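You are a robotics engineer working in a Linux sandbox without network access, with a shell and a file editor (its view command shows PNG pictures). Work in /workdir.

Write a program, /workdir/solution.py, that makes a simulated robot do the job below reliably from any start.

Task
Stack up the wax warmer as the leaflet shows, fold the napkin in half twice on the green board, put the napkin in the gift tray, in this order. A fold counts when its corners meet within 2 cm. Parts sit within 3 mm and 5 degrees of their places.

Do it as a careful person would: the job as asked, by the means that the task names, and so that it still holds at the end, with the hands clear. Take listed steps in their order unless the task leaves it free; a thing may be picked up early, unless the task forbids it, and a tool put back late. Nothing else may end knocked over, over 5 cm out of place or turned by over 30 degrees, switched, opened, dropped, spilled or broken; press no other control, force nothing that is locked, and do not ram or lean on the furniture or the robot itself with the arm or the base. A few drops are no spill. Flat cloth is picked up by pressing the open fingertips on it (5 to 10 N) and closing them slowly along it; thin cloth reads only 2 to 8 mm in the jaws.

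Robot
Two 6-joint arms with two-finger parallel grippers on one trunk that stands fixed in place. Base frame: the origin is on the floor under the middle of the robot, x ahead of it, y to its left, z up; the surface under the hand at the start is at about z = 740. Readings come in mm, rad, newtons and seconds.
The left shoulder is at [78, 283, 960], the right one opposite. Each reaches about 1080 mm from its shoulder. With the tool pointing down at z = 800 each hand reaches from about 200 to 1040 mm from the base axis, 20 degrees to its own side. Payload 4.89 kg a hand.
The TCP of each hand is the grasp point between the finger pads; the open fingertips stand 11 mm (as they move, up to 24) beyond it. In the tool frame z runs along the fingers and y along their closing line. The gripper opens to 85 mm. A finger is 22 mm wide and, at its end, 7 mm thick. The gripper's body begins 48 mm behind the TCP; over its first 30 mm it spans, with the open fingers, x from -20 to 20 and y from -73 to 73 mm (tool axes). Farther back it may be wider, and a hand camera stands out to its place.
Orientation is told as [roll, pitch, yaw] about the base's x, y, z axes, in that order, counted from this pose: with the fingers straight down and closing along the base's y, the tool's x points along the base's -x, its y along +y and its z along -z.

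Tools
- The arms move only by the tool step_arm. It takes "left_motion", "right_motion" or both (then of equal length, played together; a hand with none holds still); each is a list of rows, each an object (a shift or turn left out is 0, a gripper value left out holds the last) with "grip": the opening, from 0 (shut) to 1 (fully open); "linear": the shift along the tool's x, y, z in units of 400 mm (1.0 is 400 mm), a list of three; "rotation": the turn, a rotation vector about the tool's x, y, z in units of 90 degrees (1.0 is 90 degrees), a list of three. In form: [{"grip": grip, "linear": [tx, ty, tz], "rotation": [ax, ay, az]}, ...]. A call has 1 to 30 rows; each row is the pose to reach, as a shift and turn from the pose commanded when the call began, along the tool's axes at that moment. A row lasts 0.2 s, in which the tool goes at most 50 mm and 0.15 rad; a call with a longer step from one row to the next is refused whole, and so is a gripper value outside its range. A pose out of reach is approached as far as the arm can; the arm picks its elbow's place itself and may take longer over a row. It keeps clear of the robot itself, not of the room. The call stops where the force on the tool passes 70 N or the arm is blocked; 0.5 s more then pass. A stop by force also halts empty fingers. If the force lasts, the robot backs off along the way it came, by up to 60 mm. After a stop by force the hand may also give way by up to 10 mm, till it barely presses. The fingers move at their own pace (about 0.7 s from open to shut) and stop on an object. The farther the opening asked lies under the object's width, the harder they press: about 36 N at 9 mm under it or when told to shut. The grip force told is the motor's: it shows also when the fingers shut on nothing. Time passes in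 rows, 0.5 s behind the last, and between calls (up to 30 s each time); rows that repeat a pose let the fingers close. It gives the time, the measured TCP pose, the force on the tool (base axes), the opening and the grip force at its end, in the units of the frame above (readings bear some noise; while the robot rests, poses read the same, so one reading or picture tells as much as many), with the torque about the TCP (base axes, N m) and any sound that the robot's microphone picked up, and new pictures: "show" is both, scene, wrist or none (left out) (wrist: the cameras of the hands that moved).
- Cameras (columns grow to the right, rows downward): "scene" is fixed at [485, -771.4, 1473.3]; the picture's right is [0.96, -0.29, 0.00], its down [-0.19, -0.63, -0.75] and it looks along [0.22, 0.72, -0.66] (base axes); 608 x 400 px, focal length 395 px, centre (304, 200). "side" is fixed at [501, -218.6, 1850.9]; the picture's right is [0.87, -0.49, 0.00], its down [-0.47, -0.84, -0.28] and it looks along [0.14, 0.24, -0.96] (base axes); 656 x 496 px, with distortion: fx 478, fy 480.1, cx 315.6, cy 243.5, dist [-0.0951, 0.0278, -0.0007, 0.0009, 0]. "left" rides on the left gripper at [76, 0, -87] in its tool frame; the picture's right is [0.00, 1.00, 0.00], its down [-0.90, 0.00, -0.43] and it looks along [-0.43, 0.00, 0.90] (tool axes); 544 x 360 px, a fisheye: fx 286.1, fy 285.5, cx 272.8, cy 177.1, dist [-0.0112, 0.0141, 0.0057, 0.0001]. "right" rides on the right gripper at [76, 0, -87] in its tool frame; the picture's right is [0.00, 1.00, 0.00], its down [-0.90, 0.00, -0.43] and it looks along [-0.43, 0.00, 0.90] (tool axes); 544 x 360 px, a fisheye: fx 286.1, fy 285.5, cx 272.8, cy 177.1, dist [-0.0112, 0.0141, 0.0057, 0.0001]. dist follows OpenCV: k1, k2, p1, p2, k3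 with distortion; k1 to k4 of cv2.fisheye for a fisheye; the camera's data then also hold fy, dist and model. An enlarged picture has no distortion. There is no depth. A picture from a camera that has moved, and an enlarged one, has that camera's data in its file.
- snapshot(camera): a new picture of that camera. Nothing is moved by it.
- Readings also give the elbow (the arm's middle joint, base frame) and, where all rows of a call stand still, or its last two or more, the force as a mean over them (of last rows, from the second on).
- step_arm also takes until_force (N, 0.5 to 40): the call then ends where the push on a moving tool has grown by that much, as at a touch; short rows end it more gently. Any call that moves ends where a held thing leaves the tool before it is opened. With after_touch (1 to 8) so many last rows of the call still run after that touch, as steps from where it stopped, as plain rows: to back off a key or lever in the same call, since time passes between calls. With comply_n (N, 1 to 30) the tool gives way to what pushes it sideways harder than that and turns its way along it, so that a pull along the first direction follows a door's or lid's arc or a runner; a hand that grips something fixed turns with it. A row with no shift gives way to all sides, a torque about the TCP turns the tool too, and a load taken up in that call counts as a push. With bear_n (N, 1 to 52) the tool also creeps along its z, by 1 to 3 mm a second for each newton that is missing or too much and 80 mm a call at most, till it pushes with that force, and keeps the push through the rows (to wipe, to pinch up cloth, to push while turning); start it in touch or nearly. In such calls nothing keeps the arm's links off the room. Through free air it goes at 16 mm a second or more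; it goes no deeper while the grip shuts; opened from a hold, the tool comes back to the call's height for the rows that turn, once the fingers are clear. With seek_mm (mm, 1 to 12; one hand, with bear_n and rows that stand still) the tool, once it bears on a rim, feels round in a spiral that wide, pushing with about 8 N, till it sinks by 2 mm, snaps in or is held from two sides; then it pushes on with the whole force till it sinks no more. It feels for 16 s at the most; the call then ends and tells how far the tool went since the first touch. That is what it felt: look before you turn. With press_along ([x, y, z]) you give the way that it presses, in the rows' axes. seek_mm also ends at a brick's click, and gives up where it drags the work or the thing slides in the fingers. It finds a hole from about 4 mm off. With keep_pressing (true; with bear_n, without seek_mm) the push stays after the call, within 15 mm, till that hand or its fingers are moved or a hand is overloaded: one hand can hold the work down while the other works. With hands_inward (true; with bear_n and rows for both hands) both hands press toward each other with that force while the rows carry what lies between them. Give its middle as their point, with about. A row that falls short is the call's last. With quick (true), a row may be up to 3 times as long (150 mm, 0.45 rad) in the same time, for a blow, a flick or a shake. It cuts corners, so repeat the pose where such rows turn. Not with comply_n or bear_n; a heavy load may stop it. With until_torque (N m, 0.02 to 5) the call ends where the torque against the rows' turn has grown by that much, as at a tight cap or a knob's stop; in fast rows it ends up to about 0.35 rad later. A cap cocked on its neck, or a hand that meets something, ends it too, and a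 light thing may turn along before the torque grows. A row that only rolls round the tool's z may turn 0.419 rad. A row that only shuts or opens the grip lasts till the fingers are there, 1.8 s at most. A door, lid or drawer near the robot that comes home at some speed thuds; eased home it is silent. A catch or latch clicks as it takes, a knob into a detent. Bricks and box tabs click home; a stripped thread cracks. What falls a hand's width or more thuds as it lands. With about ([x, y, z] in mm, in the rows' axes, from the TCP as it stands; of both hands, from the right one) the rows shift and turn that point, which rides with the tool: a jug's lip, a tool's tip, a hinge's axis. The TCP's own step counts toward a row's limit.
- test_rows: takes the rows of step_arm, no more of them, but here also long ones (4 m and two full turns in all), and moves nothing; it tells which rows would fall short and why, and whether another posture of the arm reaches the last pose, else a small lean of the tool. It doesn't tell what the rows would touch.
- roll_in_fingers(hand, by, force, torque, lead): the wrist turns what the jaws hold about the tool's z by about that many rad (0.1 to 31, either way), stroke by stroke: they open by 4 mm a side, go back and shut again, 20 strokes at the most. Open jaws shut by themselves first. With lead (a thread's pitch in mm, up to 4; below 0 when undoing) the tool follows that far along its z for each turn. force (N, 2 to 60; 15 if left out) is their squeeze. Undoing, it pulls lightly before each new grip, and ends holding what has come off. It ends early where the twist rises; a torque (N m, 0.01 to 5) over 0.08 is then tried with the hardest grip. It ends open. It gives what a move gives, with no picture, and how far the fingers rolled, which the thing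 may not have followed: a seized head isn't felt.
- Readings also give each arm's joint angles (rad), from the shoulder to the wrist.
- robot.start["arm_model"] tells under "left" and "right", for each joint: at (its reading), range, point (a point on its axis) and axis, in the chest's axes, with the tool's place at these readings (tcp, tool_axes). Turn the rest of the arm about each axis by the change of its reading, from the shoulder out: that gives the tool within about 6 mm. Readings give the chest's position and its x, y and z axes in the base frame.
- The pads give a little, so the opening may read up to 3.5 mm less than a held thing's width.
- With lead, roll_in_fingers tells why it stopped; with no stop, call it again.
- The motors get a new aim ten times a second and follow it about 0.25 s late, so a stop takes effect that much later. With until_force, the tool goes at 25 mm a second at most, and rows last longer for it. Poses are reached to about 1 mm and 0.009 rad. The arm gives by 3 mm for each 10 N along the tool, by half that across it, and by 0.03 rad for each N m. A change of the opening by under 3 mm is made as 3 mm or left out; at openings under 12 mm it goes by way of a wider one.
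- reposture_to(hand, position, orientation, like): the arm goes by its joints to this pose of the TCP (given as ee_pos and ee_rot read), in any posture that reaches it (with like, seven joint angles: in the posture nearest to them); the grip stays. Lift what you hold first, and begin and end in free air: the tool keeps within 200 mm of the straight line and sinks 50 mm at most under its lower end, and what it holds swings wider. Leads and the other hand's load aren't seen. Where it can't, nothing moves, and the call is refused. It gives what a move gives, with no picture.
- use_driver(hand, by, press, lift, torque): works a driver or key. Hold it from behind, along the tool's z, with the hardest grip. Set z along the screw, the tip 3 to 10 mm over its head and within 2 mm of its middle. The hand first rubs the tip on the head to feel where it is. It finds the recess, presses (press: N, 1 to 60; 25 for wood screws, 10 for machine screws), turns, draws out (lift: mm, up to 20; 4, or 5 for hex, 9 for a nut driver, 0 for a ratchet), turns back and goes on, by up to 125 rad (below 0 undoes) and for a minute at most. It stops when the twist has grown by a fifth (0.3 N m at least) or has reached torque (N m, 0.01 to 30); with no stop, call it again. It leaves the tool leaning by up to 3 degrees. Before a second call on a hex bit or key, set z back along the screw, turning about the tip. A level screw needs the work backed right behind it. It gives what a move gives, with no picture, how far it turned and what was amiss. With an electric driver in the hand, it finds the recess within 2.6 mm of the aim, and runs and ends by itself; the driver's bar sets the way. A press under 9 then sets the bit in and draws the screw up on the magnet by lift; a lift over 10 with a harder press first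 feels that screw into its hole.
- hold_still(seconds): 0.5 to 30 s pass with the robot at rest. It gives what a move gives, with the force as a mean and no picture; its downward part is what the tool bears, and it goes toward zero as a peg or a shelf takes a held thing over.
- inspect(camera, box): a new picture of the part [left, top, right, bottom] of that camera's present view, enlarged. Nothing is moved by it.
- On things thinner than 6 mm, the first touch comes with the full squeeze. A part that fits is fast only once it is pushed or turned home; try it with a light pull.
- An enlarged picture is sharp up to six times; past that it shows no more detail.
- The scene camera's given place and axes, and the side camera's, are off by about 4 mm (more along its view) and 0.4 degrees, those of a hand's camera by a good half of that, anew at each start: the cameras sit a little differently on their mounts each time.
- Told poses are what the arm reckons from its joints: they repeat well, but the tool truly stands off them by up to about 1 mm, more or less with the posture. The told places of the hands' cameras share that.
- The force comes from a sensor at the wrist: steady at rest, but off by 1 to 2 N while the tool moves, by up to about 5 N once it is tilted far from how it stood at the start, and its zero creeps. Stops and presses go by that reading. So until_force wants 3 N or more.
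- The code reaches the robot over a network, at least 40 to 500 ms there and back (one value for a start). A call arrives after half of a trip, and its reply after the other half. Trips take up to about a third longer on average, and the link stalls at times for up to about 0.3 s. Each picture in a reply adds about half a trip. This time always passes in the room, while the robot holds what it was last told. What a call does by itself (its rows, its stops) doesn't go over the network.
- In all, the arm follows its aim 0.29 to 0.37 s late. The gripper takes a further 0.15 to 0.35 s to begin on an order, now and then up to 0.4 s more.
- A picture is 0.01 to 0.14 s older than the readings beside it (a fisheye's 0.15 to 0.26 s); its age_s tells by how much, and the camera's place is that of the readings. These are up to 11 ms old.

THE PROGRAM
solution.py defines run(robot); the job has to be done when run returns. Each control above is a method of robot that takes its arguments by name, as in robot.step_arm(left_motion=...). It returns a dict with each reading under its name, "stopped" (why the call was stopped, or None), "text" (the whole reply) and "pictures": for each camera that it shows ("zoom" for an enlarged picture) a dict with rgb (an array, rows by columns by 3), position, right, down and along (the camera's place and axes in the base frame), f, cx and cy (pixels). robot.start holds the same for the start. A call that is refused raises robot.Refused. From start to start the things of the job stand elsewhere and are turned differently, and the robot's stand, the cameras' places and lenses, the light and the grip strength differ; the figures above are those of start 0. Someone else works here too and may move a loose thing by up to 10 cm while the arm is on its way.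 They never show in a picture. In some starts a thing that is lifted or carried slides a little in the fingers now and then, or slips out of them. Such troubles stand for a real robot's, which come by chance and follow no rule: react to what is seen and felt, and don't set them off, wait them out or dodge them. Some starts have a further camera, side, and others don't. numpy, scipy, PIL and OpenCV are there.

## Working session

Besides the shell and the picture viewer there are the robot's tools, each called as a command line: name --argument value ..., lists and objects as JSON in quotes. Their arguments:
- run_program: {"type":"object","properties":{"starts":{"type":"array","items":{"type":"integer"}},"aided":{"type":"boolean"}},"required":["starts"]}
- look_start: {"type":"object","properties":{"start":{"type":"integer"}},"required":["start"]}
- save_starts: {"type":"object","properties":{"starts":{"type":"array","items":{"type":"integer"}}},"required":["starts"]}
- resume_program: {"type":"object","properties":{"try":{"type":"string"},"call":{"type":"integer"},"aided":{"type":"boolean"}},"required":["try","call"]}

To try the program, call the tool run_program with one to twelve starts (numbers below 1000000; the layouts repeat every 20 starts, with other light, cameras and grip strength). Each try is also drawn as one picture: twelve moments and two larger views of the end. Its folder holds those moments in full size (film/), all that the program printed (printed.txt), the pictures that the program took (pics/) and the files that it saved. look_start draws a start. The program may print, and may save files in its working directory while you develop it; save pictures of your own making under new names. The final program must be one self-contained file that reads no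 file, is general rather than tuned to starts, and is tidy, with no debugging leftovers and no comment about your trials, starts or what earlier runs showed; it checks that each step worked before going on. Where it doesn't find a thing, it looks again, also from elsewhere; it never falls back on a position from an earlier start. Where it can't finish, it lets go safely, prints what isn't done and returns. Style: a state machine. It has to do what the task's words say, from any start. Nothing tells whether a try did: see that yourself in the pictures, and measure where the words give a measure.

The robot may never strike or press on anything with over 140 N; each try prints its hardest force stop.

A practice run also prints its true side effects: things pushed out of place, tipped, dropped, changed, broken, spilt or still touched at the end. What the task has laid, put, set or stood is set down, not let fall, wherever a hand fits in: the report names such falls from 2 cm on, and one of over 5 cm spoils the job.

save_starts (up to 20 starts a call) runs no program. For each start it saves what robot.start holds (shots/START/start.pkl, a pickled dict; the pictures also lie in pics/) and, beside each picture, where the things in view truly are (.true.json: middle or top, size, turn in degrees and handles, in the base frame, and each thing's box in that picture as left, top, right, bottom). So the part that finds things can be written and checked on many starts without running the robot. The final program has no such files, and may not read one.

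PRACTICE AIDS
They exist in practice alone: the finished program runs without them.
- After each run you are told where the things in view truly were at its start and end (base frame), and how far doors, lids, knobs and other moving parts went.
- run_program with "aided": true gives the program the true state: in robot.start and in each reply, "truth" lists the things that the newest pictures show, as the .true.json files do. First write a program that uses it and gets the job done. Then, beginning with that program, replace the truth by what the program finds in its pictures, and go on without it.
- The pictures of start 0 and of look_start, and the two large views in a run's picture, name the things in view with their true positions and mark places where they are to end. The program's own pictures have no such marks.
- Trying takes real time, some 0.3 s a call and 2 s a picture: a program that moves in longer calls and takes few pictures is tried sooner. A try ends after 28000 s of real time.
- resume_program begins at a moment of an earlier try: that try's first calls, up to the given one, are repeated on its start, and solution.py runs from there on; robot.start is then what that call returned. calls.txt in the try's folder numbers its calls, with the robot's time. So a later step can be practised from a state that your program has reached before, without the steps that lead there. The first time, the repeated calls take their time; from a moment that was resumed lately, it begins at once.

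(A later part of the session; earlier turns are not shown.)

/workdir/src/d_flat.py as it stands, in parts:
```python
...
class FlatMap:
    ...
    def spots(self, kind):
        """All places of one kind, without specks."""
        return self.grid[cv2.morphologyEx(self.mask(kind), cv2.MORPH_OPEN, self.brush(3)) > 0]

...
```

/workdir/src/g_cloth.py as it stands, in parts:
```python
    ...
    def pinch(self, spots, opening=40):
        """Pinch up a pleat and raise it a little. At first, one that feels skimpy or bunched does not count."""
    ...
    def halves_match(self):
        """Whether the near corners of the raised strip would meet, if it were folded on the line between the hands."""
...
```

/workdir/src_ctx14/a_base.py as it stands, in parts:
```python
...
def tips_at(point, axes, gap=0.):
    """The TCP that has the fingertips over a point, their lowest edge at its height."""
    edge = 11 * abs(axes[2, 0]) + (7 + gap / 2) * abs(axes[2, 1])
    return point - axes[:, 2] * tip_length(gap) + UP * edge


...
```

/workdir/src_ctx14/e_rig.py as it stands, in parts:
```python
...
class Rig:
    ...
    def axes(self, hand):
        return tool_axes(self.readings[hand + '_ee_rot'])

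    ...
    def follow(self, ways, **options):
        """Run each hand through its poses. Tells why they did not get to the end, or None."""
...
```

```bash
cd /workdir; cat src/g_cloth.py
```

```text
    # ------------------------------------------------------------ looking at the napkin

    def map_from_above(self, hand, centre, half, step=1., height=235):
        """Two looks, since in one the fingers hide the far side."""
        y = max(centre[1], -130) if hand == 'left' else centre[1]
        views = [self.look_from(hand, at((min(centre[0] + dx, 810), y), self.table + height) + self.detour / 3)
                 for dx in (-40, 55)]
        if hand == 'right' and self.tray is None:
            self.rig.cameras[hand].learn_table(views, plane(at(self.board + (225, -150, 0), self.table), 35, 150, 4))
        return FlatMap(views, centre, half, step)

    def find_board(self):
        self.rig.grip(['left'], WIDE)
        middle = at((690, -20) if self.board is None else self.board, self.table + 4)
        board = self.map_from_above('left', middle, 330, 2., 290).outline('board', 'napkin', least=200)
        if board is None:
            return self.find_board
        self.board = board.centre
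        return self.find_tray if abs(board.size[0] - board.size[1]) < 20 else self.find_board

    def see_tray(self):
        middle = self.board - LEFT * 320 if self.tray is None else self.tray.centre
        tray = self.tray_in(self.map_from_above('right', at(middle, self.table + 20), 240, 2.))
        self.tray = tray or self.tray
        return tray

    def tray_in(self, flat):
        """The tray's outline, if it shows whole."""
        tray = flat.outline('tray', least=150)
        if tray and self.tray and any(tray.size < self.tray.size - 25):
            return None
        return tray

    def find_tray(self):
        self.rig.travel(self.parked('left'), self.safe_level)
        return self.see_napkin if self.see_tray() else self.find_tray

    def see_napkin(self):
        """How the napkin lies on the board says what is to be done next."""
        self.rig.travel(self.parked('right'), self.safe_level)
        middle = self.board if self.napkin is None else self.napkin
        self.flat = self.map_from_above('left', at(middle, self.board[2] + 2), 260)
        napkin = self.flat.outline('napkin')
        if napkin is None:
            self.napkin = None
            return self.see_napkin
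        if apart(napkin.centre, middle) > 70:
            self.napkin = napkin.centre
            return self.see_napkin
        self.napkin, self.shape = napkin.centre, napkin
        if self.spread is None:
            self.spread = napkin.size
        halved = tuple(napkin.size < .7 * self.spread)
        if halved == (False, False):
            return self.first_fold
        if halved == (True, False):
            return self.stretch_strip if self.rumpled else self.second_fold
        if halved == (True, True) and 'board' not in self.smoothed:
            return self.smooth_on_board
        if not self.in_quarters(napkin):
            raise GiveUp('the napkin lies crooked')
        self.done[1:] = STEPS[1:2]
        return self.to_tray

    def in_quarters(self, napkin):
        return all(napkin.size < self.spread / 2 + 25)

    # ------------------------------------------------------------ handling cloth

    def press(self, hands, opening, force=7.):
        """Bear on the cloth with the open fingertips, each hand at its (point, axes)."""
        rig = self.rig
        for height in (45, 6):
            rig.go(self.over_spots(hands, height, opening), dwell=2)
        idle = {hand: rig.push(hand) for hand in hands}
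        sink = dict.fromkeys(hands, 7.)
        for _ in range(9):
            rig.follow({hand: [(rig.tcp(hand) - UP * sink[hand] * share, rig.axes(hand), None)
                               for share in (1 / 3, 2 / 3, 1, 1, 1)] for hand in hands})
            push = {hand: rig.push(hand) - idle[hand] for hand in hands}
            if all(abs(push[hand] - force) < 1.5 for hand in hands):
                return
            sink = {hand: 2.5 if push[hand] < 1.5 else (force - push[hand]) * .35 for hand in hands}

    def over_spots(self, spots, height, opening=None):
        """Poses with the fingertips so high over each hand's (point, axes)."""
        return {hand: (tips_at(point + UP * height, axes), axes, opening) for hand, (point, axes) in spots.items()}

    def pinch(self, spots, opening=40):
        """Pinch up a pleat and raise it a little. At first, one that feels skimpy or bunched does not count."""
        rig = self.rig
        self.press(spots, opening)
        rig.follow({hand: [(rig.tcp(hand) - rig.axes(hand)[:, 2] * (tip_length(gap) - tip_length(opening)),
                            rig.axes(hand), gap) for gap in closing(opening)] for hand in spots})
        rig.grip(spots, 0, rows=6)
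        if not self.pinched(spots) or (self.attempt < 3 and not all(1.75 < rig.gap(hand) < 8 for hand in spots)):
            return False
        rig.go(self.over_spots(spots, 40), step=6)
        return True

    def halves_match(self):
        """Whether the near corners of the raised strip would meet, if it were folded on the line between the hands."""
        near, far = (at(self.rig.tcp(hand) + self.rig.axes(hand)[:, 2] * tip_length(0), self.board[2] + 1.5)
                     for hand in HANDS)
        along, flat = unit(far - near), FlatMap([self.rig.look('left')], near, 140)
        cloth = (flat.spots('napkin') - near) @ np.array([along, np.cross(UP, along)]).T
        if not len(cloth):
            return False
        upper, lower = (cloth[(cloth @ (-1, side)).argmax()] * (1, side) for side in (1, -1))
        return length(upper - lower - self.SMOOTHING_ALLOWANCE) < 10

    def pinched(self, hands):
        return all(self.rig.gap(hand) > .7 for hand in hands)

    def draw(self, ways):
        """Follow the ways with pinched cloth, going on after a stop as long as the cloth is still held."""
        for _ in range(4):
            if self.rig.follow(ways) is None or not self.pinched(ways):
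                break
            hand = next(iter(ways))
            reached = int(np.argmin([length(pose[0] - self.rig.tcp(hand)) for pose in ways[hand]]))
            ways = {hand: way[reached:] for hand, way in ways.items()}

    def let_cloth_go(self, hands, opening=34.):
        rig = self.rig
        rise = {hand: UP * (2 + opening / 8 * abs(rig.axes(hand)[2, 1])) for hand in hands}
        rig.follow({hand: [(rig.tcp(hand) + rise[hand] * i, rig.axes(hand), opening * i / 4)
                           for i in (1, 2, 3, 4, 4, 4)] for hand in hands})
        rig.shift(hands, UP * 50, step=12)

    def laying_ways(self, starts, direction, descent, tilt):
        """Ways on which a hanging fold is drawn along and lowered, the fingers trailing by tilt."""
        hinge = turn(np.cross(UP, direction), tilt)
        steps = resample(descent, [run for run, _ in descent], max(25, descent[-1][0] // 8))
        return {hand: [(tips_at(point + direction * run + UP * height, hinge @ axes), hinge @ axes, None)
                       for run, height in steps] for hand, (point, axes) in starts.items()}

    def hang_and_lay(self, spots, choices):
        """Lift the pinched line until both halves hang, then lay them along the first ways in reach."""
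        rig = self.rig
        ways = next((ways for ways in choices
                     if all(in_reach(hand, *pose[:2]) for hand in ways for pose in ways[hand])), choices[-1])
        rig.go(self.over_spots(spots, 146), step=12)
        rig.go({hand: way[0] for hand, way in ways.items()}, step=12, dwell=4)
        self.draw({hand: way[1:] for hand, way in ways.items()})

    # ------------------------------------------------------------ folding

    def first_fold(self):
        """Take the middles of the left and right edges; the fold comes to lie on the far side."""
        napkin, level = self.shape, self.board[2] + 1
        middles = {hand: at(napkin.corner(1, SIDE[hand]) + napkin.corner(-1, SIDE[hand]), 2 * level) / 2
                   for hand in HANDS}
        across = unit(middles['left'] - middles['right'])
        middles = {hand: middles[hand] + napkin.ahead * shift for hand, shift in zip(HANDS, (2.3, .5))}
        spots = {hand: (middle + across * SIDE[hand] * (napkin.edge(middle, across * SIDE[hand]) - 17),
                        down(heading(across))) for hand, middle in middles.items()}
        self.rig.travel(self.over_spots(spots, 130), self.safe_level)
        if self.pinch(spots):
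            half = apart(spots['left'][0], spots['right'][0]) / 2
            middle = at((np.clip(480, self.board[0] - 180, self.board[0] - 100), self.board[1] - 15), level)
            starts = {hand: (middle + LEFT * SIDE[hand] * half, down(90)) for hand in HANDS}
            self.hang_and_lay(spots, [self.laying_ways(starts, AHEAD, self.FIRST_DESCENT, tilt)
                                      for tilt in range(30, -1, -5)])
            self.napkin = middle + AHEAD * 85
        self.let_cloth_go(spots)
        return self.see_napkin

    def second_fold(self):
        """Take both ends of the strip's middle line; the fold comes to lie on the tray's side."""
        rig, strip, level = self.rig, self.shape, self.board[2] + 3
        spots = {}
        for hand, end, inset, aside, lean in (('right', 1, 2, 0, -4), ('left', -1, 20, 2, 24)):
            outward = strip.ahead * end
            inside = self.flat.onto_stripe(strip.centre + outward * (strip.size[0] / 2 - 20), strip.left)
            point = inside + outward * (strip.edge(inside, outward, (-20, 20)) - inset) + strip.left * aside
            spots[hand] = (at(point, level), down(strip.yaw, lean))
        above = self.over_spots(spots, 110)
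        rig.travel({**above, 'left': (above['left'][0] + LEFT * 200 + UP * 60, *above['left'][1:])}, self.safe_level)
        rig.go(above)
        self.rumpled = not (self.pinch(spots) and (self.attempt > 4 or self.halves_match()))
        if not self.rumpled:
            half = apart(spots['left'][0], spots['right'][0]) / 2 + 1          # a little taut
            y = self.tray.centre[1] + 250 + self.SECOND_DESCENT[-1][0]
            near, far = self.board[0] - 85, self.board[0] + 85
            choices = []
            for x in np.linspace(np.clip(self.tray.centre[0], near, far), near, 12):
                starts = {'right': (at((x + half, y), level - 2), down(0, -4)),
                          'left': (at((x - half, y), level - 2), down(0, 24))}
                choices.append(self.laying_ways(starts, -LEFT, self.SECOND_DESCENT, 30))
            self.hang_and_lay(spots, choices)
            self.napkin = (rig.tcp('left') + rig.tcp('right')) / 2 + LEFT * 80
        self.let_cloth_go(spots)
        rig.move({'right': (rig.tcp('right') + (0, -150, 100), down(), None),
                  'left': (rig.tcp('left') + (0, 80, 100), down(), None)})
        return self.see_napkin

    def stretch_strip(self):
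        """Press on both ends of the strip and draw out the pleat that a bad pinch has left."""
        rig, strip = self.rig, self.shape
        middle, axes = at(strip.centre - strip.ahead * 8, self.board[2] + 1), down(strip.yaw + 90)
        outward = {hand: strip.left * SIDE[hand] for hand in HANDS}
        spots = {hand: (middle + way * (strip.edge(middle, way) - 28), axes) for hand, way in outward.items()}
        rig.travel(self.over_spots(spots, 130), self.safe_level)
        self.press(spots, 60, 6)
        pull = max(0, self.spread[1] - strip.size[1]) / 2 + 6
        rig.move({hand: (rig.tcp(hand) + way * pull, axes, None) for hand, way in outward.items()}, step=3, dwell=2)
        rig.shift(HANDS, UP * 50, step=12)
        self.rumpled = False
        return self.see_napkin

    def smooth(self, napkin, floor):
        """Stroke the springy folds flat with the shut fingers, which also draws the upper layers even."""
        rig, axes = self.rig, down(napkin.yaw)
        meeting = at(napkin.centre + napkin.ahead * napkin.edge(napkin.centre, napkin.ahead, (-40, -30))
                     - napkin.left * napkin.edge(napkin.centre, -napkin.left, (30, 40)), floor)
        rig.travel({'right': (tips_at(meeting + UP * 110, axes), axes, 0)}, self.safe_level)
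        for stroke in self.STROKES:
            start, end = (meeting + napkin.ahead * x + napkin.left * y for x, y in stroke)
            way = np.linspace(start + UP * 35, end + UP * 2, 12)
            rig.go({'right': (tips_at(way[0], axes), axes, 0)}, dwell=1)
            rig.follow({'right': [(tips_at(point, axes), axes, None) for point in (*way, way[-1], way[-1])]})
            rig.shift(['right'], UP * 45, step=9)
        rig.grip(['right'], WIDE)

    def smooth_on_board(self):
        self.rig.travel(self.parked('left'), self.safe_level)
        self.smooth(self.shape, self.board[2])
        self.smoothed.add('board')
        return self.see_napkin

    # ------------------------------------------------------------ into the tray

    def scoop(self):
        """Shovel one finger under the second fold, steeply at first, and shut the jaws on all four layers."""
        rig, napkin, opening, steep = self.rig, self.shape, 36, 26
        aside, depth = self.SCOOPS[self.attempt % len(self.SCOOPS)]
        inside = at(napkin.centre + napkin.ahead * aside, self.board[2])
        fold = inside - napkin.left * napkin.edge(inside, -napkin.left, (-10, 0, 10))

        def pose(advance, roll, height):
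            axes = turn(napkin.ahead, roll) @ down(napkin.yaw)
            middle = fold + napkin.left * (advance + opening / 2 * math.cos(math.radians(roll)))
            return tips_at(middle + UP * height, axes, opening), axes, opening

        rig.travel({'right': pose(-14, steep, 90)}, self.safe_level)
        rig.go({'right': pose(-14, steep, 8)}, dwell=2)
        rig.shift(['right'], -UP * 14, step=3, until_force=3)
        rig.settle()
        floor = rig.tcp('right')[2] - pose(-14, steep, 0)[0][2] + .4
        stages = [(-14, steep, floor), (7, steep, floor), (15, 50, floor + .5), (depth, 50, floor + .5)]
        rig.follow({'right': [pose(*stage) for stage in resample(stages, [0, 5, 11, 15], 16)]})
        rig.shift(['right'], UP * 12 + napkin.left * 4, step=4)      # where the finger has missed, the jaws shut on air
        rig.follow({'right': [(rig.tcp('right'), rig.axes('right'), gap) for gap in closing(opening)]})
        rig.grip(['right'], 0)
        return self.pinched(['right'])

    def slip_off(self):
        self.rig.grip(['right'], 22)
        self.rig.shift(['right'], -self.rig.axes('right')[:, 2] * 50, step=8)

    def to_tray(self):
        """Draw the napkin by its second fold over the tray's rim, so that it trails flat behind."""
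        rig, napkin = self.rig, self.shape
        rig.travel(self.parked('left'), self.safe_level)
        if not self.see_tray() and not self.attempt:
            return self.to_tray
        if not self.scoop():
            self.slip_off()
            return self.see_napkin
        grip = rig.tcp('right') + rig.axes('right')[:, 2] * tip_length(0)
        goal = at(self.tray.centre - self.tray.left * 53, self.table + 25)
        distance, way = apart(grip, goal), []
        marks = [0, min(40, .4 * distance), max(distance - 60, .5 * distance), distance]
        for share in np.linspace(0, 1, max(12, int(distance / 9) + 1))[1:]:
            height = np.interp(share * distance, marks, [grip[2], self.table + 56, self.table + 56, goal[2]])
            axes = turn(UP, napkin.yaw + (self.tray.yaw - napkin.yaw) * share) @ turn(AHEAD, 50 - 15 * share) @ down()
            tips = at(grip + (goal - grip) * (min(1, 2 * share), share, 0), height)
            way.append((tips - axes[:, 2] * tip_length(0), axes, None))
        self.draw({'right': way})
        self.slip_off()
        return self.check_tray

    def check_tray(self):
        self.rig.grip(['right'], WIDE)
        flat = self.map_from_above('right', at(self.tray.centre, self.table + 10), 260)
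        napkin = flat.outline('napkin')
        self.tray = self.tray_in(flat) or self.tray
        if napkin is None or self.tray.overhang(napkin) > 0:
            self.napkin = None if napkin is None else napkin.centre
            return self.see_napkin if self.attempt % 2 else self.check_tray
        if 'tray' not in self.smoothed:
            self.smooth(napkin, self.table + 5)
            self.smoothed.add('tray')
            return self.check_tray
        if not self.in_quarters(napkin):
            del self.done[1]
        self.done.append(STEPS[2])
        return None

    # ------------------------------------------------------------ the end

    def withdraw(self):
        """Set down whatever is still held, and take the hands clear."""
        rig = self.rig
        if self.held is not None:
            self.put_back()
        hands = [hand for hand in HANDS if .7 < rig.gap(hand) < 10]
        if hands:
            rig.shift(hands, UP * (self.table + 45 - min(rig.tcp(hand)[2] for hand in hands)), step=5, until_force=4)
            self.let_cloth_go(hands)
        for hand in HANDS:
            rig.shift([hand], UP * max(0, self.safe_level - rig.tcp(hand)[2]), step=25)
        rig.move({**self.parked('left'), **self.parked('right')})


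def run(robot):
    job = Job(robot)
    try:
        job.run()
    except (GiveUp, robot.Refused) as trouble:
        print('Stopped: %s.' % trouble)
    try:
        job.withdraw()
    except robot.Refused as trouble:
        print('The hands could not be taken clear: %s' % trouble)
    for step in STEPS:
        print('%s: %s' % ('Done' if step in job.done else 'NOT DONE', step))
```

```bash
cd /workdir; cat t33.py; timeout 120 python3 t33.py 100 2>&1 | tail -150; sed -n 1,75p src/f_job.py
```

```text
import glob,re,sys
for f in sorted(glob.glob('runs/*/log.txt'),key=lambda f:int(f.split('/')[1].split('_')[0])):
    n=int(f.split('/')[1].split('_')[0])
    if n<int(sys.argv[1]): continue
    L=open(f).read().split('\n'); out=[]; st=''
    for l in L:
        if l and not l.startswith((' ','GAP','REL','F1')): st=l.split()[0]
        if l.startswith('GAP') and st in('first_fold','second_fold'): out.append(st[0]+':'+l[4:])
        if l.startswith('F1'): out.append(l[3:])
        if l.startswith('REL'): out.append(re.search(r'max (\d+)',l).group(1))
    if any(o.startswith('s:') for o in out): print(f.split('/')[1],' '.join(out))
100_start1147 (-4,3) (0,4) s:2.10 6.00 25 10
101_start1147 (-4,3) (0,4) s:5.20 6.50 20 15
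102_start1153 f:2.10 2.10 (-8,1) (-1,2) s:2.30 2.90 18 11 12 11 11
102_start1142 f:2.00 2.00 (-6,3) (-1,4) s:2.40 5.20 36 23 23 22 22
102_start1147 f:2.10 2.10 (-4,4) (-1,4) s:4.70 5.70 19 15 16 15 15
102_start1155 f:1.90 1.90 (-4,3) (-4,3) s:4.10 6.00 19 16 16 13 13
102_start1151 f:1.90 1.90 (-5,3) (0,3) s:3.60 4.80 18 10 22 32 32
102_start1157 f:2.00 2.00 (-9,3) (-4,1) s:4.30 2.40 40 30 31 45 45
102_start1154 f:2.00 2.00 (-6,3) (1,2) s:2.90 6.00 18 14 22 24 24
102_start1144 f:2.00 2.00 (-4,2) (-1,2) s:4.40 3.60 18 13 12 12 12
103_start1157 s:2.00 4.30
105_start1149 f:2.10 2.10 (-7,3) (-2,2) s:2.30 6.80 20 16 25 26 24 18 18
105_start1154 f:2.00 2.00 (-4,2) (-1,3) s:2.90 4.00 16 14 15 14 14 14 15 14 14 14 15 11 11
105_start1157 f:2.00 2.00 (-8,2) (-1,1) s:2.40 4.10 19 13 14 12 12
105_start1151 f:1.90 1.90 (-4,3) (0,3) s:2.40 5.30 16 13 13 13 13 13 12 13 13 13 13 10 10
105_start1142 f:2.00 2.00 (-4,2) (-1,2) s:2.40 5.20 18 15 14 13 13
105_start1156 f:2.00 2.00 (-5,2) (-1,2) s:2.30 6.40 19 14 14 14 14 14 14 14 14 14 14 14 14
105_start1144 f:2.00 2.00 (-6,3) (-1,2) s:4.80 5.60 17 15 15 15 15 15 15 15 14 14 14 12 12
105_start1153 f:2.10 2.10 (-6,2) (0,3) s:3.90 4.70 18 15 14 12 12
106_start1154 f:2.00 3.60 (-5,2) (0,3) s:7.50 5.20 37 27 27 30 30
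106_start1145 f:2.00 2.00 (-6,4) (-2,2) s:2.30 4.00 18 13 13 11 11
106_start1151 f:1.90 1.90 (-7,4) (-1,3) s:2.40 4.80 23 15 16 13 13
106_start1143 f:2.00 2.00 (-5,3) (-1,3) s:2.30 5.90 19 13 13 12 12
106_start1146 f:5.50 2.00 (-7,3) (-1,2) s:4.90 5.20 22 16 17 14 14
106_start1142 f:2.00 2.00 (-4,3) (-1,3) s:2.40 4.80 21 16 18 15 15
106_start1149 f:2.10 2.10 (-4,2) (-1,3) s:2.90 3.60 19 15 16 13 13
106_start1140 f:1.90 1.90 (-6,3) (0,2) s:5.30 5.30 46 39 39 27 27
108_start1143 f:2.00 2.00 (-5,3) (1,2) s:2.30 2.70 46 21 21 19 19
108_start1155 f:1.90 1.90 (-7,2) (0,2) s:6.50 2.90 18 20 20 24 24
108_start1145 f:2.00 2.00 (-6,3) (-1,3) s:2.30 4.00 33 23 22 21 21
108_start1141 f:2.10 2.10 (-3,4) (-5,5) s:4.80 4.80 19 16 15 13 13
108_start1147 f:6.00 2.10 (-6,2) (-1,3) s:1.60 6.50 20 24 27 31 31
108_start1158 f:2.00 2.00 (-5,3) (-3,3) s:5.20 5.60 23 22 22 31 31
108_start1150 f:1.90 1.90 (-6,3) (-1,2) s:1.50 4.80 25 25 24 31 31
108_start1148 f:1.90 1.90 (-5,2) (-1,3) s:2.40 5.10 19 15 15 13 13
108_start1159 f:2.00 2.00 (-4,3) (-1,4) s:4.10 5.10 18 23 23 25 25
108_start1140 f:1.90 1.90 (-5,1) (-1,3) s:4.10 4.80 19 14 14 13 13
108_start1152 f:2.00 2.00 (-5,2) (-1,3) s:4.00 6.00 18 19 18 22 22
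108_start1154 f:2.00 2.00 (-6,2) (1,2) s:5.20 5.20 17 15 14 12 12
111_start1167 f:2.00 2.00 (-6,4) (-3,3) s:2.00 2.50 17 11 13 11 11
111_start1168 f:2.10 2.10 (-4,3) (-1,3) s:2.10 5.10 21 17 17 13 13
111_start1166 f:1.90 1.90 (-4,3) (-1,3) s:1.90 6.70 22 20 21 18 18
111_start1160 f:2.00 2.00 (-4,3) (0,3) s:2.30 2.90 17 11 12 9 9
111_start1162 f:1.90 1.90 (-5,3) (-1,3) s:1.90 5.70 16 13 13 9 9
111_start1161 f:6.10 2.20 (-7,3) (1,3) s:2.50 6.80 19 15 15 11 11
111_start1163 f:5.20 1.90 (-6,3) (-1,3) s:2.20 5.90 18 13 14 11 11
111_start1164 f:2.20 2.20 (-4,2) (0,3) s:3.60 2.90 16 13 12 8 8
111_start1165 f:2.00 2.00 (-4,3) (-1,3) s:3.60 5.60 17 12 13 13 13
111_start1170 f:4.00 5.20 (-6,3) (1,2) s:4.00 6.40 19 14 15 14 14
111_start1171 f:1.90 1.90 (-4,3) (0,3) s:1.90 2.40 20 12 13 9 9
111_start1169 f:2.00 2.00 (-5,3) (-1,3) s:1.20 3.60 16 24 24 35 35
112_start1181 f:2.00 2.00 (-6,3) (-4,3) s:1.60 2.00 23 21 22 15 15
112_start1173 f:1.90 1.90 (-8,3) (0,2) s:1.90 3.10 16 12 12 11 11
112_start1175 f:2.10 2.10 (-9,2) (0,2) s:2.10 2.90 17 14 14 12 12
112_start1169 f:2.00 4.40 (-5,3) (0,3) s:3.60 4.00 20 16 16 15 15
112_start1177 f:5.10 2.10 (-6,2) (1,2) s:2.40 6.30 19 12 13 11 11
112_start1178 f:2.00 2.00 (-8,3) (-1,2) s:2.00 5.30 18 11 12 10 10
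112_start1176 f:2.10 2.10 (-5,4) (-4,3) s:2.10 2.40 37 30 32 11 11
112_start1179 f:4.40 2.10 (-5,2) (0,3) s:4.00 6.10 18 16 15 11 11
112_start1171 f:1.90 1.90 (-7,3) (-3,3) s:1.90 2.40 18 12 12 11 11
112_start1180 f:2.10 2.10 (-13,2) (-1,1) s:2.10 2.30 21 13 12 10 10
112_start1174 f:2.00 2.00 (-8,3) (0,2) s:2.00 2.80 18 13 13 11 11
112_start1172 f:4.40 2.00 (-7,3) (0,2) s:2.40 4.80 20 12 12 11 11
114_start2010 f:1.90 1.90 (-6,3) (-1,2) s:1.90 2.50 16 13 14 10 10
119_start3022 (-4,3) (-1,-1) s:2.10 2.40 17 14 15 9 9
121_start1202 f:2.00 2.00 (-6,2) (-3,3) (-8,3) (-1,-2) s:2.00 7.20 24 29 29 29 29
121_start1208 f:2.00 2.00 (-7,3) (-1,2) (-6,5) (1,-2) s:2.00 2.80 16 12 12 11 11
123_start2010 (-8,4) (1,-3) (-8,1) (0,-2) s:1.90 4.70  18 12 12 10 10
124_start1212 f:2.00 2.00  (-4,2) (0,3) (-5,5) (0,-1) (8,10) (-2,7) s:2.40 4.80  (-3,7) (-4,12) (-3,7) (-5,9) s:3.60 2.70  20 18 17 13 13
124_start1223 f:2.00 2.00  (-5,3) (-1,3) (-6,1) (2,-1) (-5,1) (1,0) s:2.00 2.30  26 21 21 16 16
124_start1214 f:2.00 2.00  (-5,3) (0,3) (-7,5) (0,-1) (-7,0) (1,0) s:2.80 5.20  21 18 17 18 18
124_start1217 f:2.00 2.00  (-4,4) (-4,4) (-4,4) (-4,3) (6,10) (-5,8) s:2.30 7.40  22 25 24 24 24
124_start1218 f:2.00 2.00  (-6,2) (0,3) (-7,4) (0,-1) (-6,5) (-1,1) s:2.40 5.60  (-7,3) (-1,0) (-5,5) (-2,2) s:2.00 2.40  33 28 32 10 10
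124_start1213 f:1.90 1.90  (-7,3) (0,3) (-9,2) (-4,4) (-6,5) (-4,4) s:2.90 7.20  23 17 17 15 15
124_start1216 f:2.00 2.00  (-7,3) (-4,2) (-9,1) (-5,-1) (-6,3) (-5,2) s:3.90 5.30  18 13 15 12 12
124_start1215 f:1.90 1.90  (-9,3) (-3,1) (-9,2) (-5,1) (2,9) (-6,7) s:1.60 1.90 fail (1,11) (-7,9) (11,18) (-8,11) s:1.60 2.80 fail (10,18) (-4,6) (10,18) (-5,6) s:5.60 2.50  25 26 26 27 27
124_start1222 f:2.20 2.20  (-5,3) (0,3) (-5,6) (-1,1) (0,8) (-1,6) s:2.20 2.50  22 16 16 14 14
124_start1221 f:2.00 2.00  (-6,2) (1,3) (-7,1) (1,1) (17,15) (-3,12) s:7.20 2.00  (12,9) (1,18) (14,13) (1,14) s:1.60 2.30 fail (12,4) (7,18) (26,17) (5,16) s:2.00 2.00  (25,17) (13,9) (39,24) (8,17) s:6.80 2.30  (29,20) (11,17) (31,21) (10,16) s:1.60 2.30  56 46 48 47 47
124_start1219 f:2.00 2.00  (-4,2) (-1,4) (-5,4) (-1,5) (-5,5) (0,4) s:2.00 2.30  19 13 13 11 11
124_start1220 f:2.00 2.00  (-4,2) (0,3) (-3,5) (3,0) (-31,-4) (-26,7) s:6.50 5.60  (-43,-21) (-19,8) (-43,-20) (-20,5) s:2.00 10.80 fail (-45,-19) (-16,4) (-43,-13) (-16,-1) s:1.60 6.50  (-69,-65) (-22,16) (-69,-53) (-23,11) s:1.60 5.90  (-66,-53) (-20,15) (-69,-48) (-21,12) s:2.00 6.50  65
# ---------------------------------------------------------------- the job

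class Job:
    """The state machine: each state does one step, checks it and gives the next state.

    The left hand stacks and does the exact looking; both fold; the right one takes the napkin to the tray.
    """
    MOST_VISITS = 16
    DETOURS = ((0, 0), (45, 60), (-45, -60), (45, -60), (-45, 60))          # of a repeated look
    NUDGES = ((0, 0), (0, 0), (0, 0), (1.5, 0), (-1.5, 0))                  # after landing on a rim
    FIRST_DESCENT = ((0, 143), (60, 103), (150, 7))                         # of a hanging fold: (run, height)
    SECOND_DESCENT = ((0, 140), (15, 127), (82, 108), (120, 86), (215, 10))
    SMOOTHING_ALLOWANCE = (-9.5, 2.5)                                       # the upper corner from the lower one
    SCOOPS = ((0, 26), (-10, 30), (0, 34), (-20, 30))                       # along the fold, and how far under it
    STROKES = (((-38, 130), (-8, 130)), ((-11, 22), (-11, 0)), ((-11, 50), (-11, 10)))   # from where the folds meet

    def __init__(self, robot):
        self.rig = Rig(robot)
        self.visits = Counter()
        self.attempt = 0
        self.done = []                # steps of the task that are finished
        self.table = TABLE
        self.foot = None
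        self.stack = {FOOT: np.zeros(3)}   # stacked parts, each with its place from the foot's
        self.loose = {}               # places of the others
        self.hover_axes = None
        self.held = None              # place of the held part in the tool's axes
        self.off_centre = []          # how far to one side of the jaws' middle the held parts seemed to be
        self.landings = 0
        self.seated = self.has_slid = False
        self.home = None              # where the held part was taken from
        self.slipped_at = None
        self.board = self.napkin = self.shape = self.flat = self.tray = self.spread = None
        self.rumpled = False          # whether a pleat has been left in the strip
        self.smoothed = set()         # where the folded napkin has been stroked flat

    def run(self):
        state = self.find_foot
        while state:
            key = (state.__name__, len(self.stack), len(self.done))
            self.attempt = self.visits[key]
            if self.attempt == self.MOST_VISITS:
                raise GiveUp('no success in the step "%s"' % state.__name__.replace('_', ' '))
            self.visits[key] += 1
            state = state()

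    @property
    def part(self):
        """The part whose turn it is."""
        return STACK[len(self.stack)]

    @property
    def perched(self):
        """Whether that part stands on something other than the table."""
        return self.loose[self.part][2] > self.table + 7

    @property
    def safe_level(self):
        """A height of the TCP at which an empty hand passes over the whole warmer."""
        return self.table + 195

    @property
    def detour(self):
        return at(self.DETOURS[self.attempt % len(self.DETOURS)], 0)

    def parked(self, hand):
        return {hand: (np.array([480, 440 * SIDE[hand], self.table + 270]), down(), WIDE)}

    def look_from(self, hand, point, lean=0.):
        """A picture from high over the table; it does no harm if the hand stops a little short."""
        if self.rig.tcp(hand)[2] < self.safe_level - 5:
            self.rig.shift([hand], UP * (self.safe_level - self.rig.tcp(hand)[2]), step=30)
        self.rig.move({hand: (point, leaned_to_reach(hand, point, down(0, lean)), None)})
        return self.rig.look(hand)
```

```bash
cd /workdir; python3 - <<'E'
p='src/g_cloth.py'; s=open(p).read()
s=s.replace('''    def press(self, hands, opening, force=7.):
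        """Bear on the cloth with the open fingertips, each hand at its (point, axes)."""
        rig = self.rig
        for height in (45, 6):
            rig.go(self.over_spots(hands, height, opening), dwell=2)
        idle = {hand: rig.push(hand) for hand in hands}
        sink = dict.fromkeys(hands, 7.)
        for _ in range(9):
            rig.follow({hand: [(rig.tcp(hand) - UP * sink[hand] * share, rig.axes(hand), None)
                               for share in (1 / 3, 2 / 3, 1, 1, 1)] for hand in hands})
            push = {hand: rig.push(hand) - idle[hand] for hand in hands}
            if all(abs(push[hand] - force) < 1.5 for hand in hands):
                return
            sink = {hand: 2.5 if push[hand] < 1.5 else (force - push[hand]) * .35 for hand in hands}

    def over_spots(self, spots, height, opening=None):
        """Poses with the fingertips so high over each hand's (point, axes)."""
        return {hand: (tips_at(point + UP * height, axes), axes, opening) for hand, (point, axes) in spots.items()}
''','''    @property
    def choosy(self):
        """Whether a poor pinch is still worth taking anew; each new one shifts the layers a little."""
        return self.attempt < 2

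    def over_spots(self, spots, height, opening=None):
        """Poses with the fingertips so high over each hand's (point, axes)."""
        return {hand: (tips_at(point + UP * height, axes), axes, opening) for hand, (point, axes) in spots.items()}

    def press(self, spots, opening, force=7.):
        """Bear on the cloth with the open fingertips, each hand at its (point, axes)."""
        rig = self.rig
        for height in (45, 6):
            rig.go(self.over_spots(spots, height, opening), dwell=2)
        idle = {hand: rig.push(hand) for hand in spots}
        sink = dict.fromkeys(spots, 7.)
        for _ in range(9):
            rig.follow({hand: [(rig.tcp(hand) - UP * sink[hand] * share, rig.axes(hand), None)
                               for share in (1 / 3, 2 / 3, 1, 1, 1)] for hand in spots})
            push = {hand: rig.push(hand) - idle[hand] for hand in spots}
            if all(abs(push[hand] - force) < 1.5 for hand in spots):
                return
            sink = {hand: 2.5 if push[hand] < 1.5 else (force - push[hand]) * .35 for hand in spots}
''')
s=s.replace('"""Pinch up a pleat and raise it a little. At first, one that feels skimpy or bunched does not count."""','"""Pinch up a pleat and raise it a little; one that feels skimpy or bunched is a poor pinch."""')
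s=s.replace("(self.attempt < 3 and not all(","(self.choosy and not all(")
s=s.replace("self.SMOOTHING_ALLOWANCE) < 10","self.SMOOTHING_ALLOWANCE) < 12")
s=s.replace("(self.attempt > 4 or self.halves_match())","(not self.choosy or self.halves_match())")
open(p,'w').write(s)
E
cat src/*.py > solution.py; awk 'length>120{print FILENAME": "FNR}' solution.py; python3 -m pyflakes solution.py 2>&1 | head; python3 -c "import solution"; wc -l solution.py; grep -n "choosy\|ALLOWANCE" solution.py; rm -rf src_ctx15; cp -r src src_ctx15
```

```text
python3.13: No module named pyflakes
1217 solution.py
546:    SMOOTHING_ALLOWANCE = (-9.5, 2.5)                                       # the upper corner from the lower one
955:    def choosy(self):
985:        if not self.pinched(spots) or (self.choosy and not all(1.75 < rig.gap(hand) < 8 for hand in spots)):
999:        return length(upper - lower - self.SMOOTHING_ALLOWANCE) < 12
1070:        self.rumpled = not (self.pinch(spots) and (not self.choosy or self.halves_match()))
```

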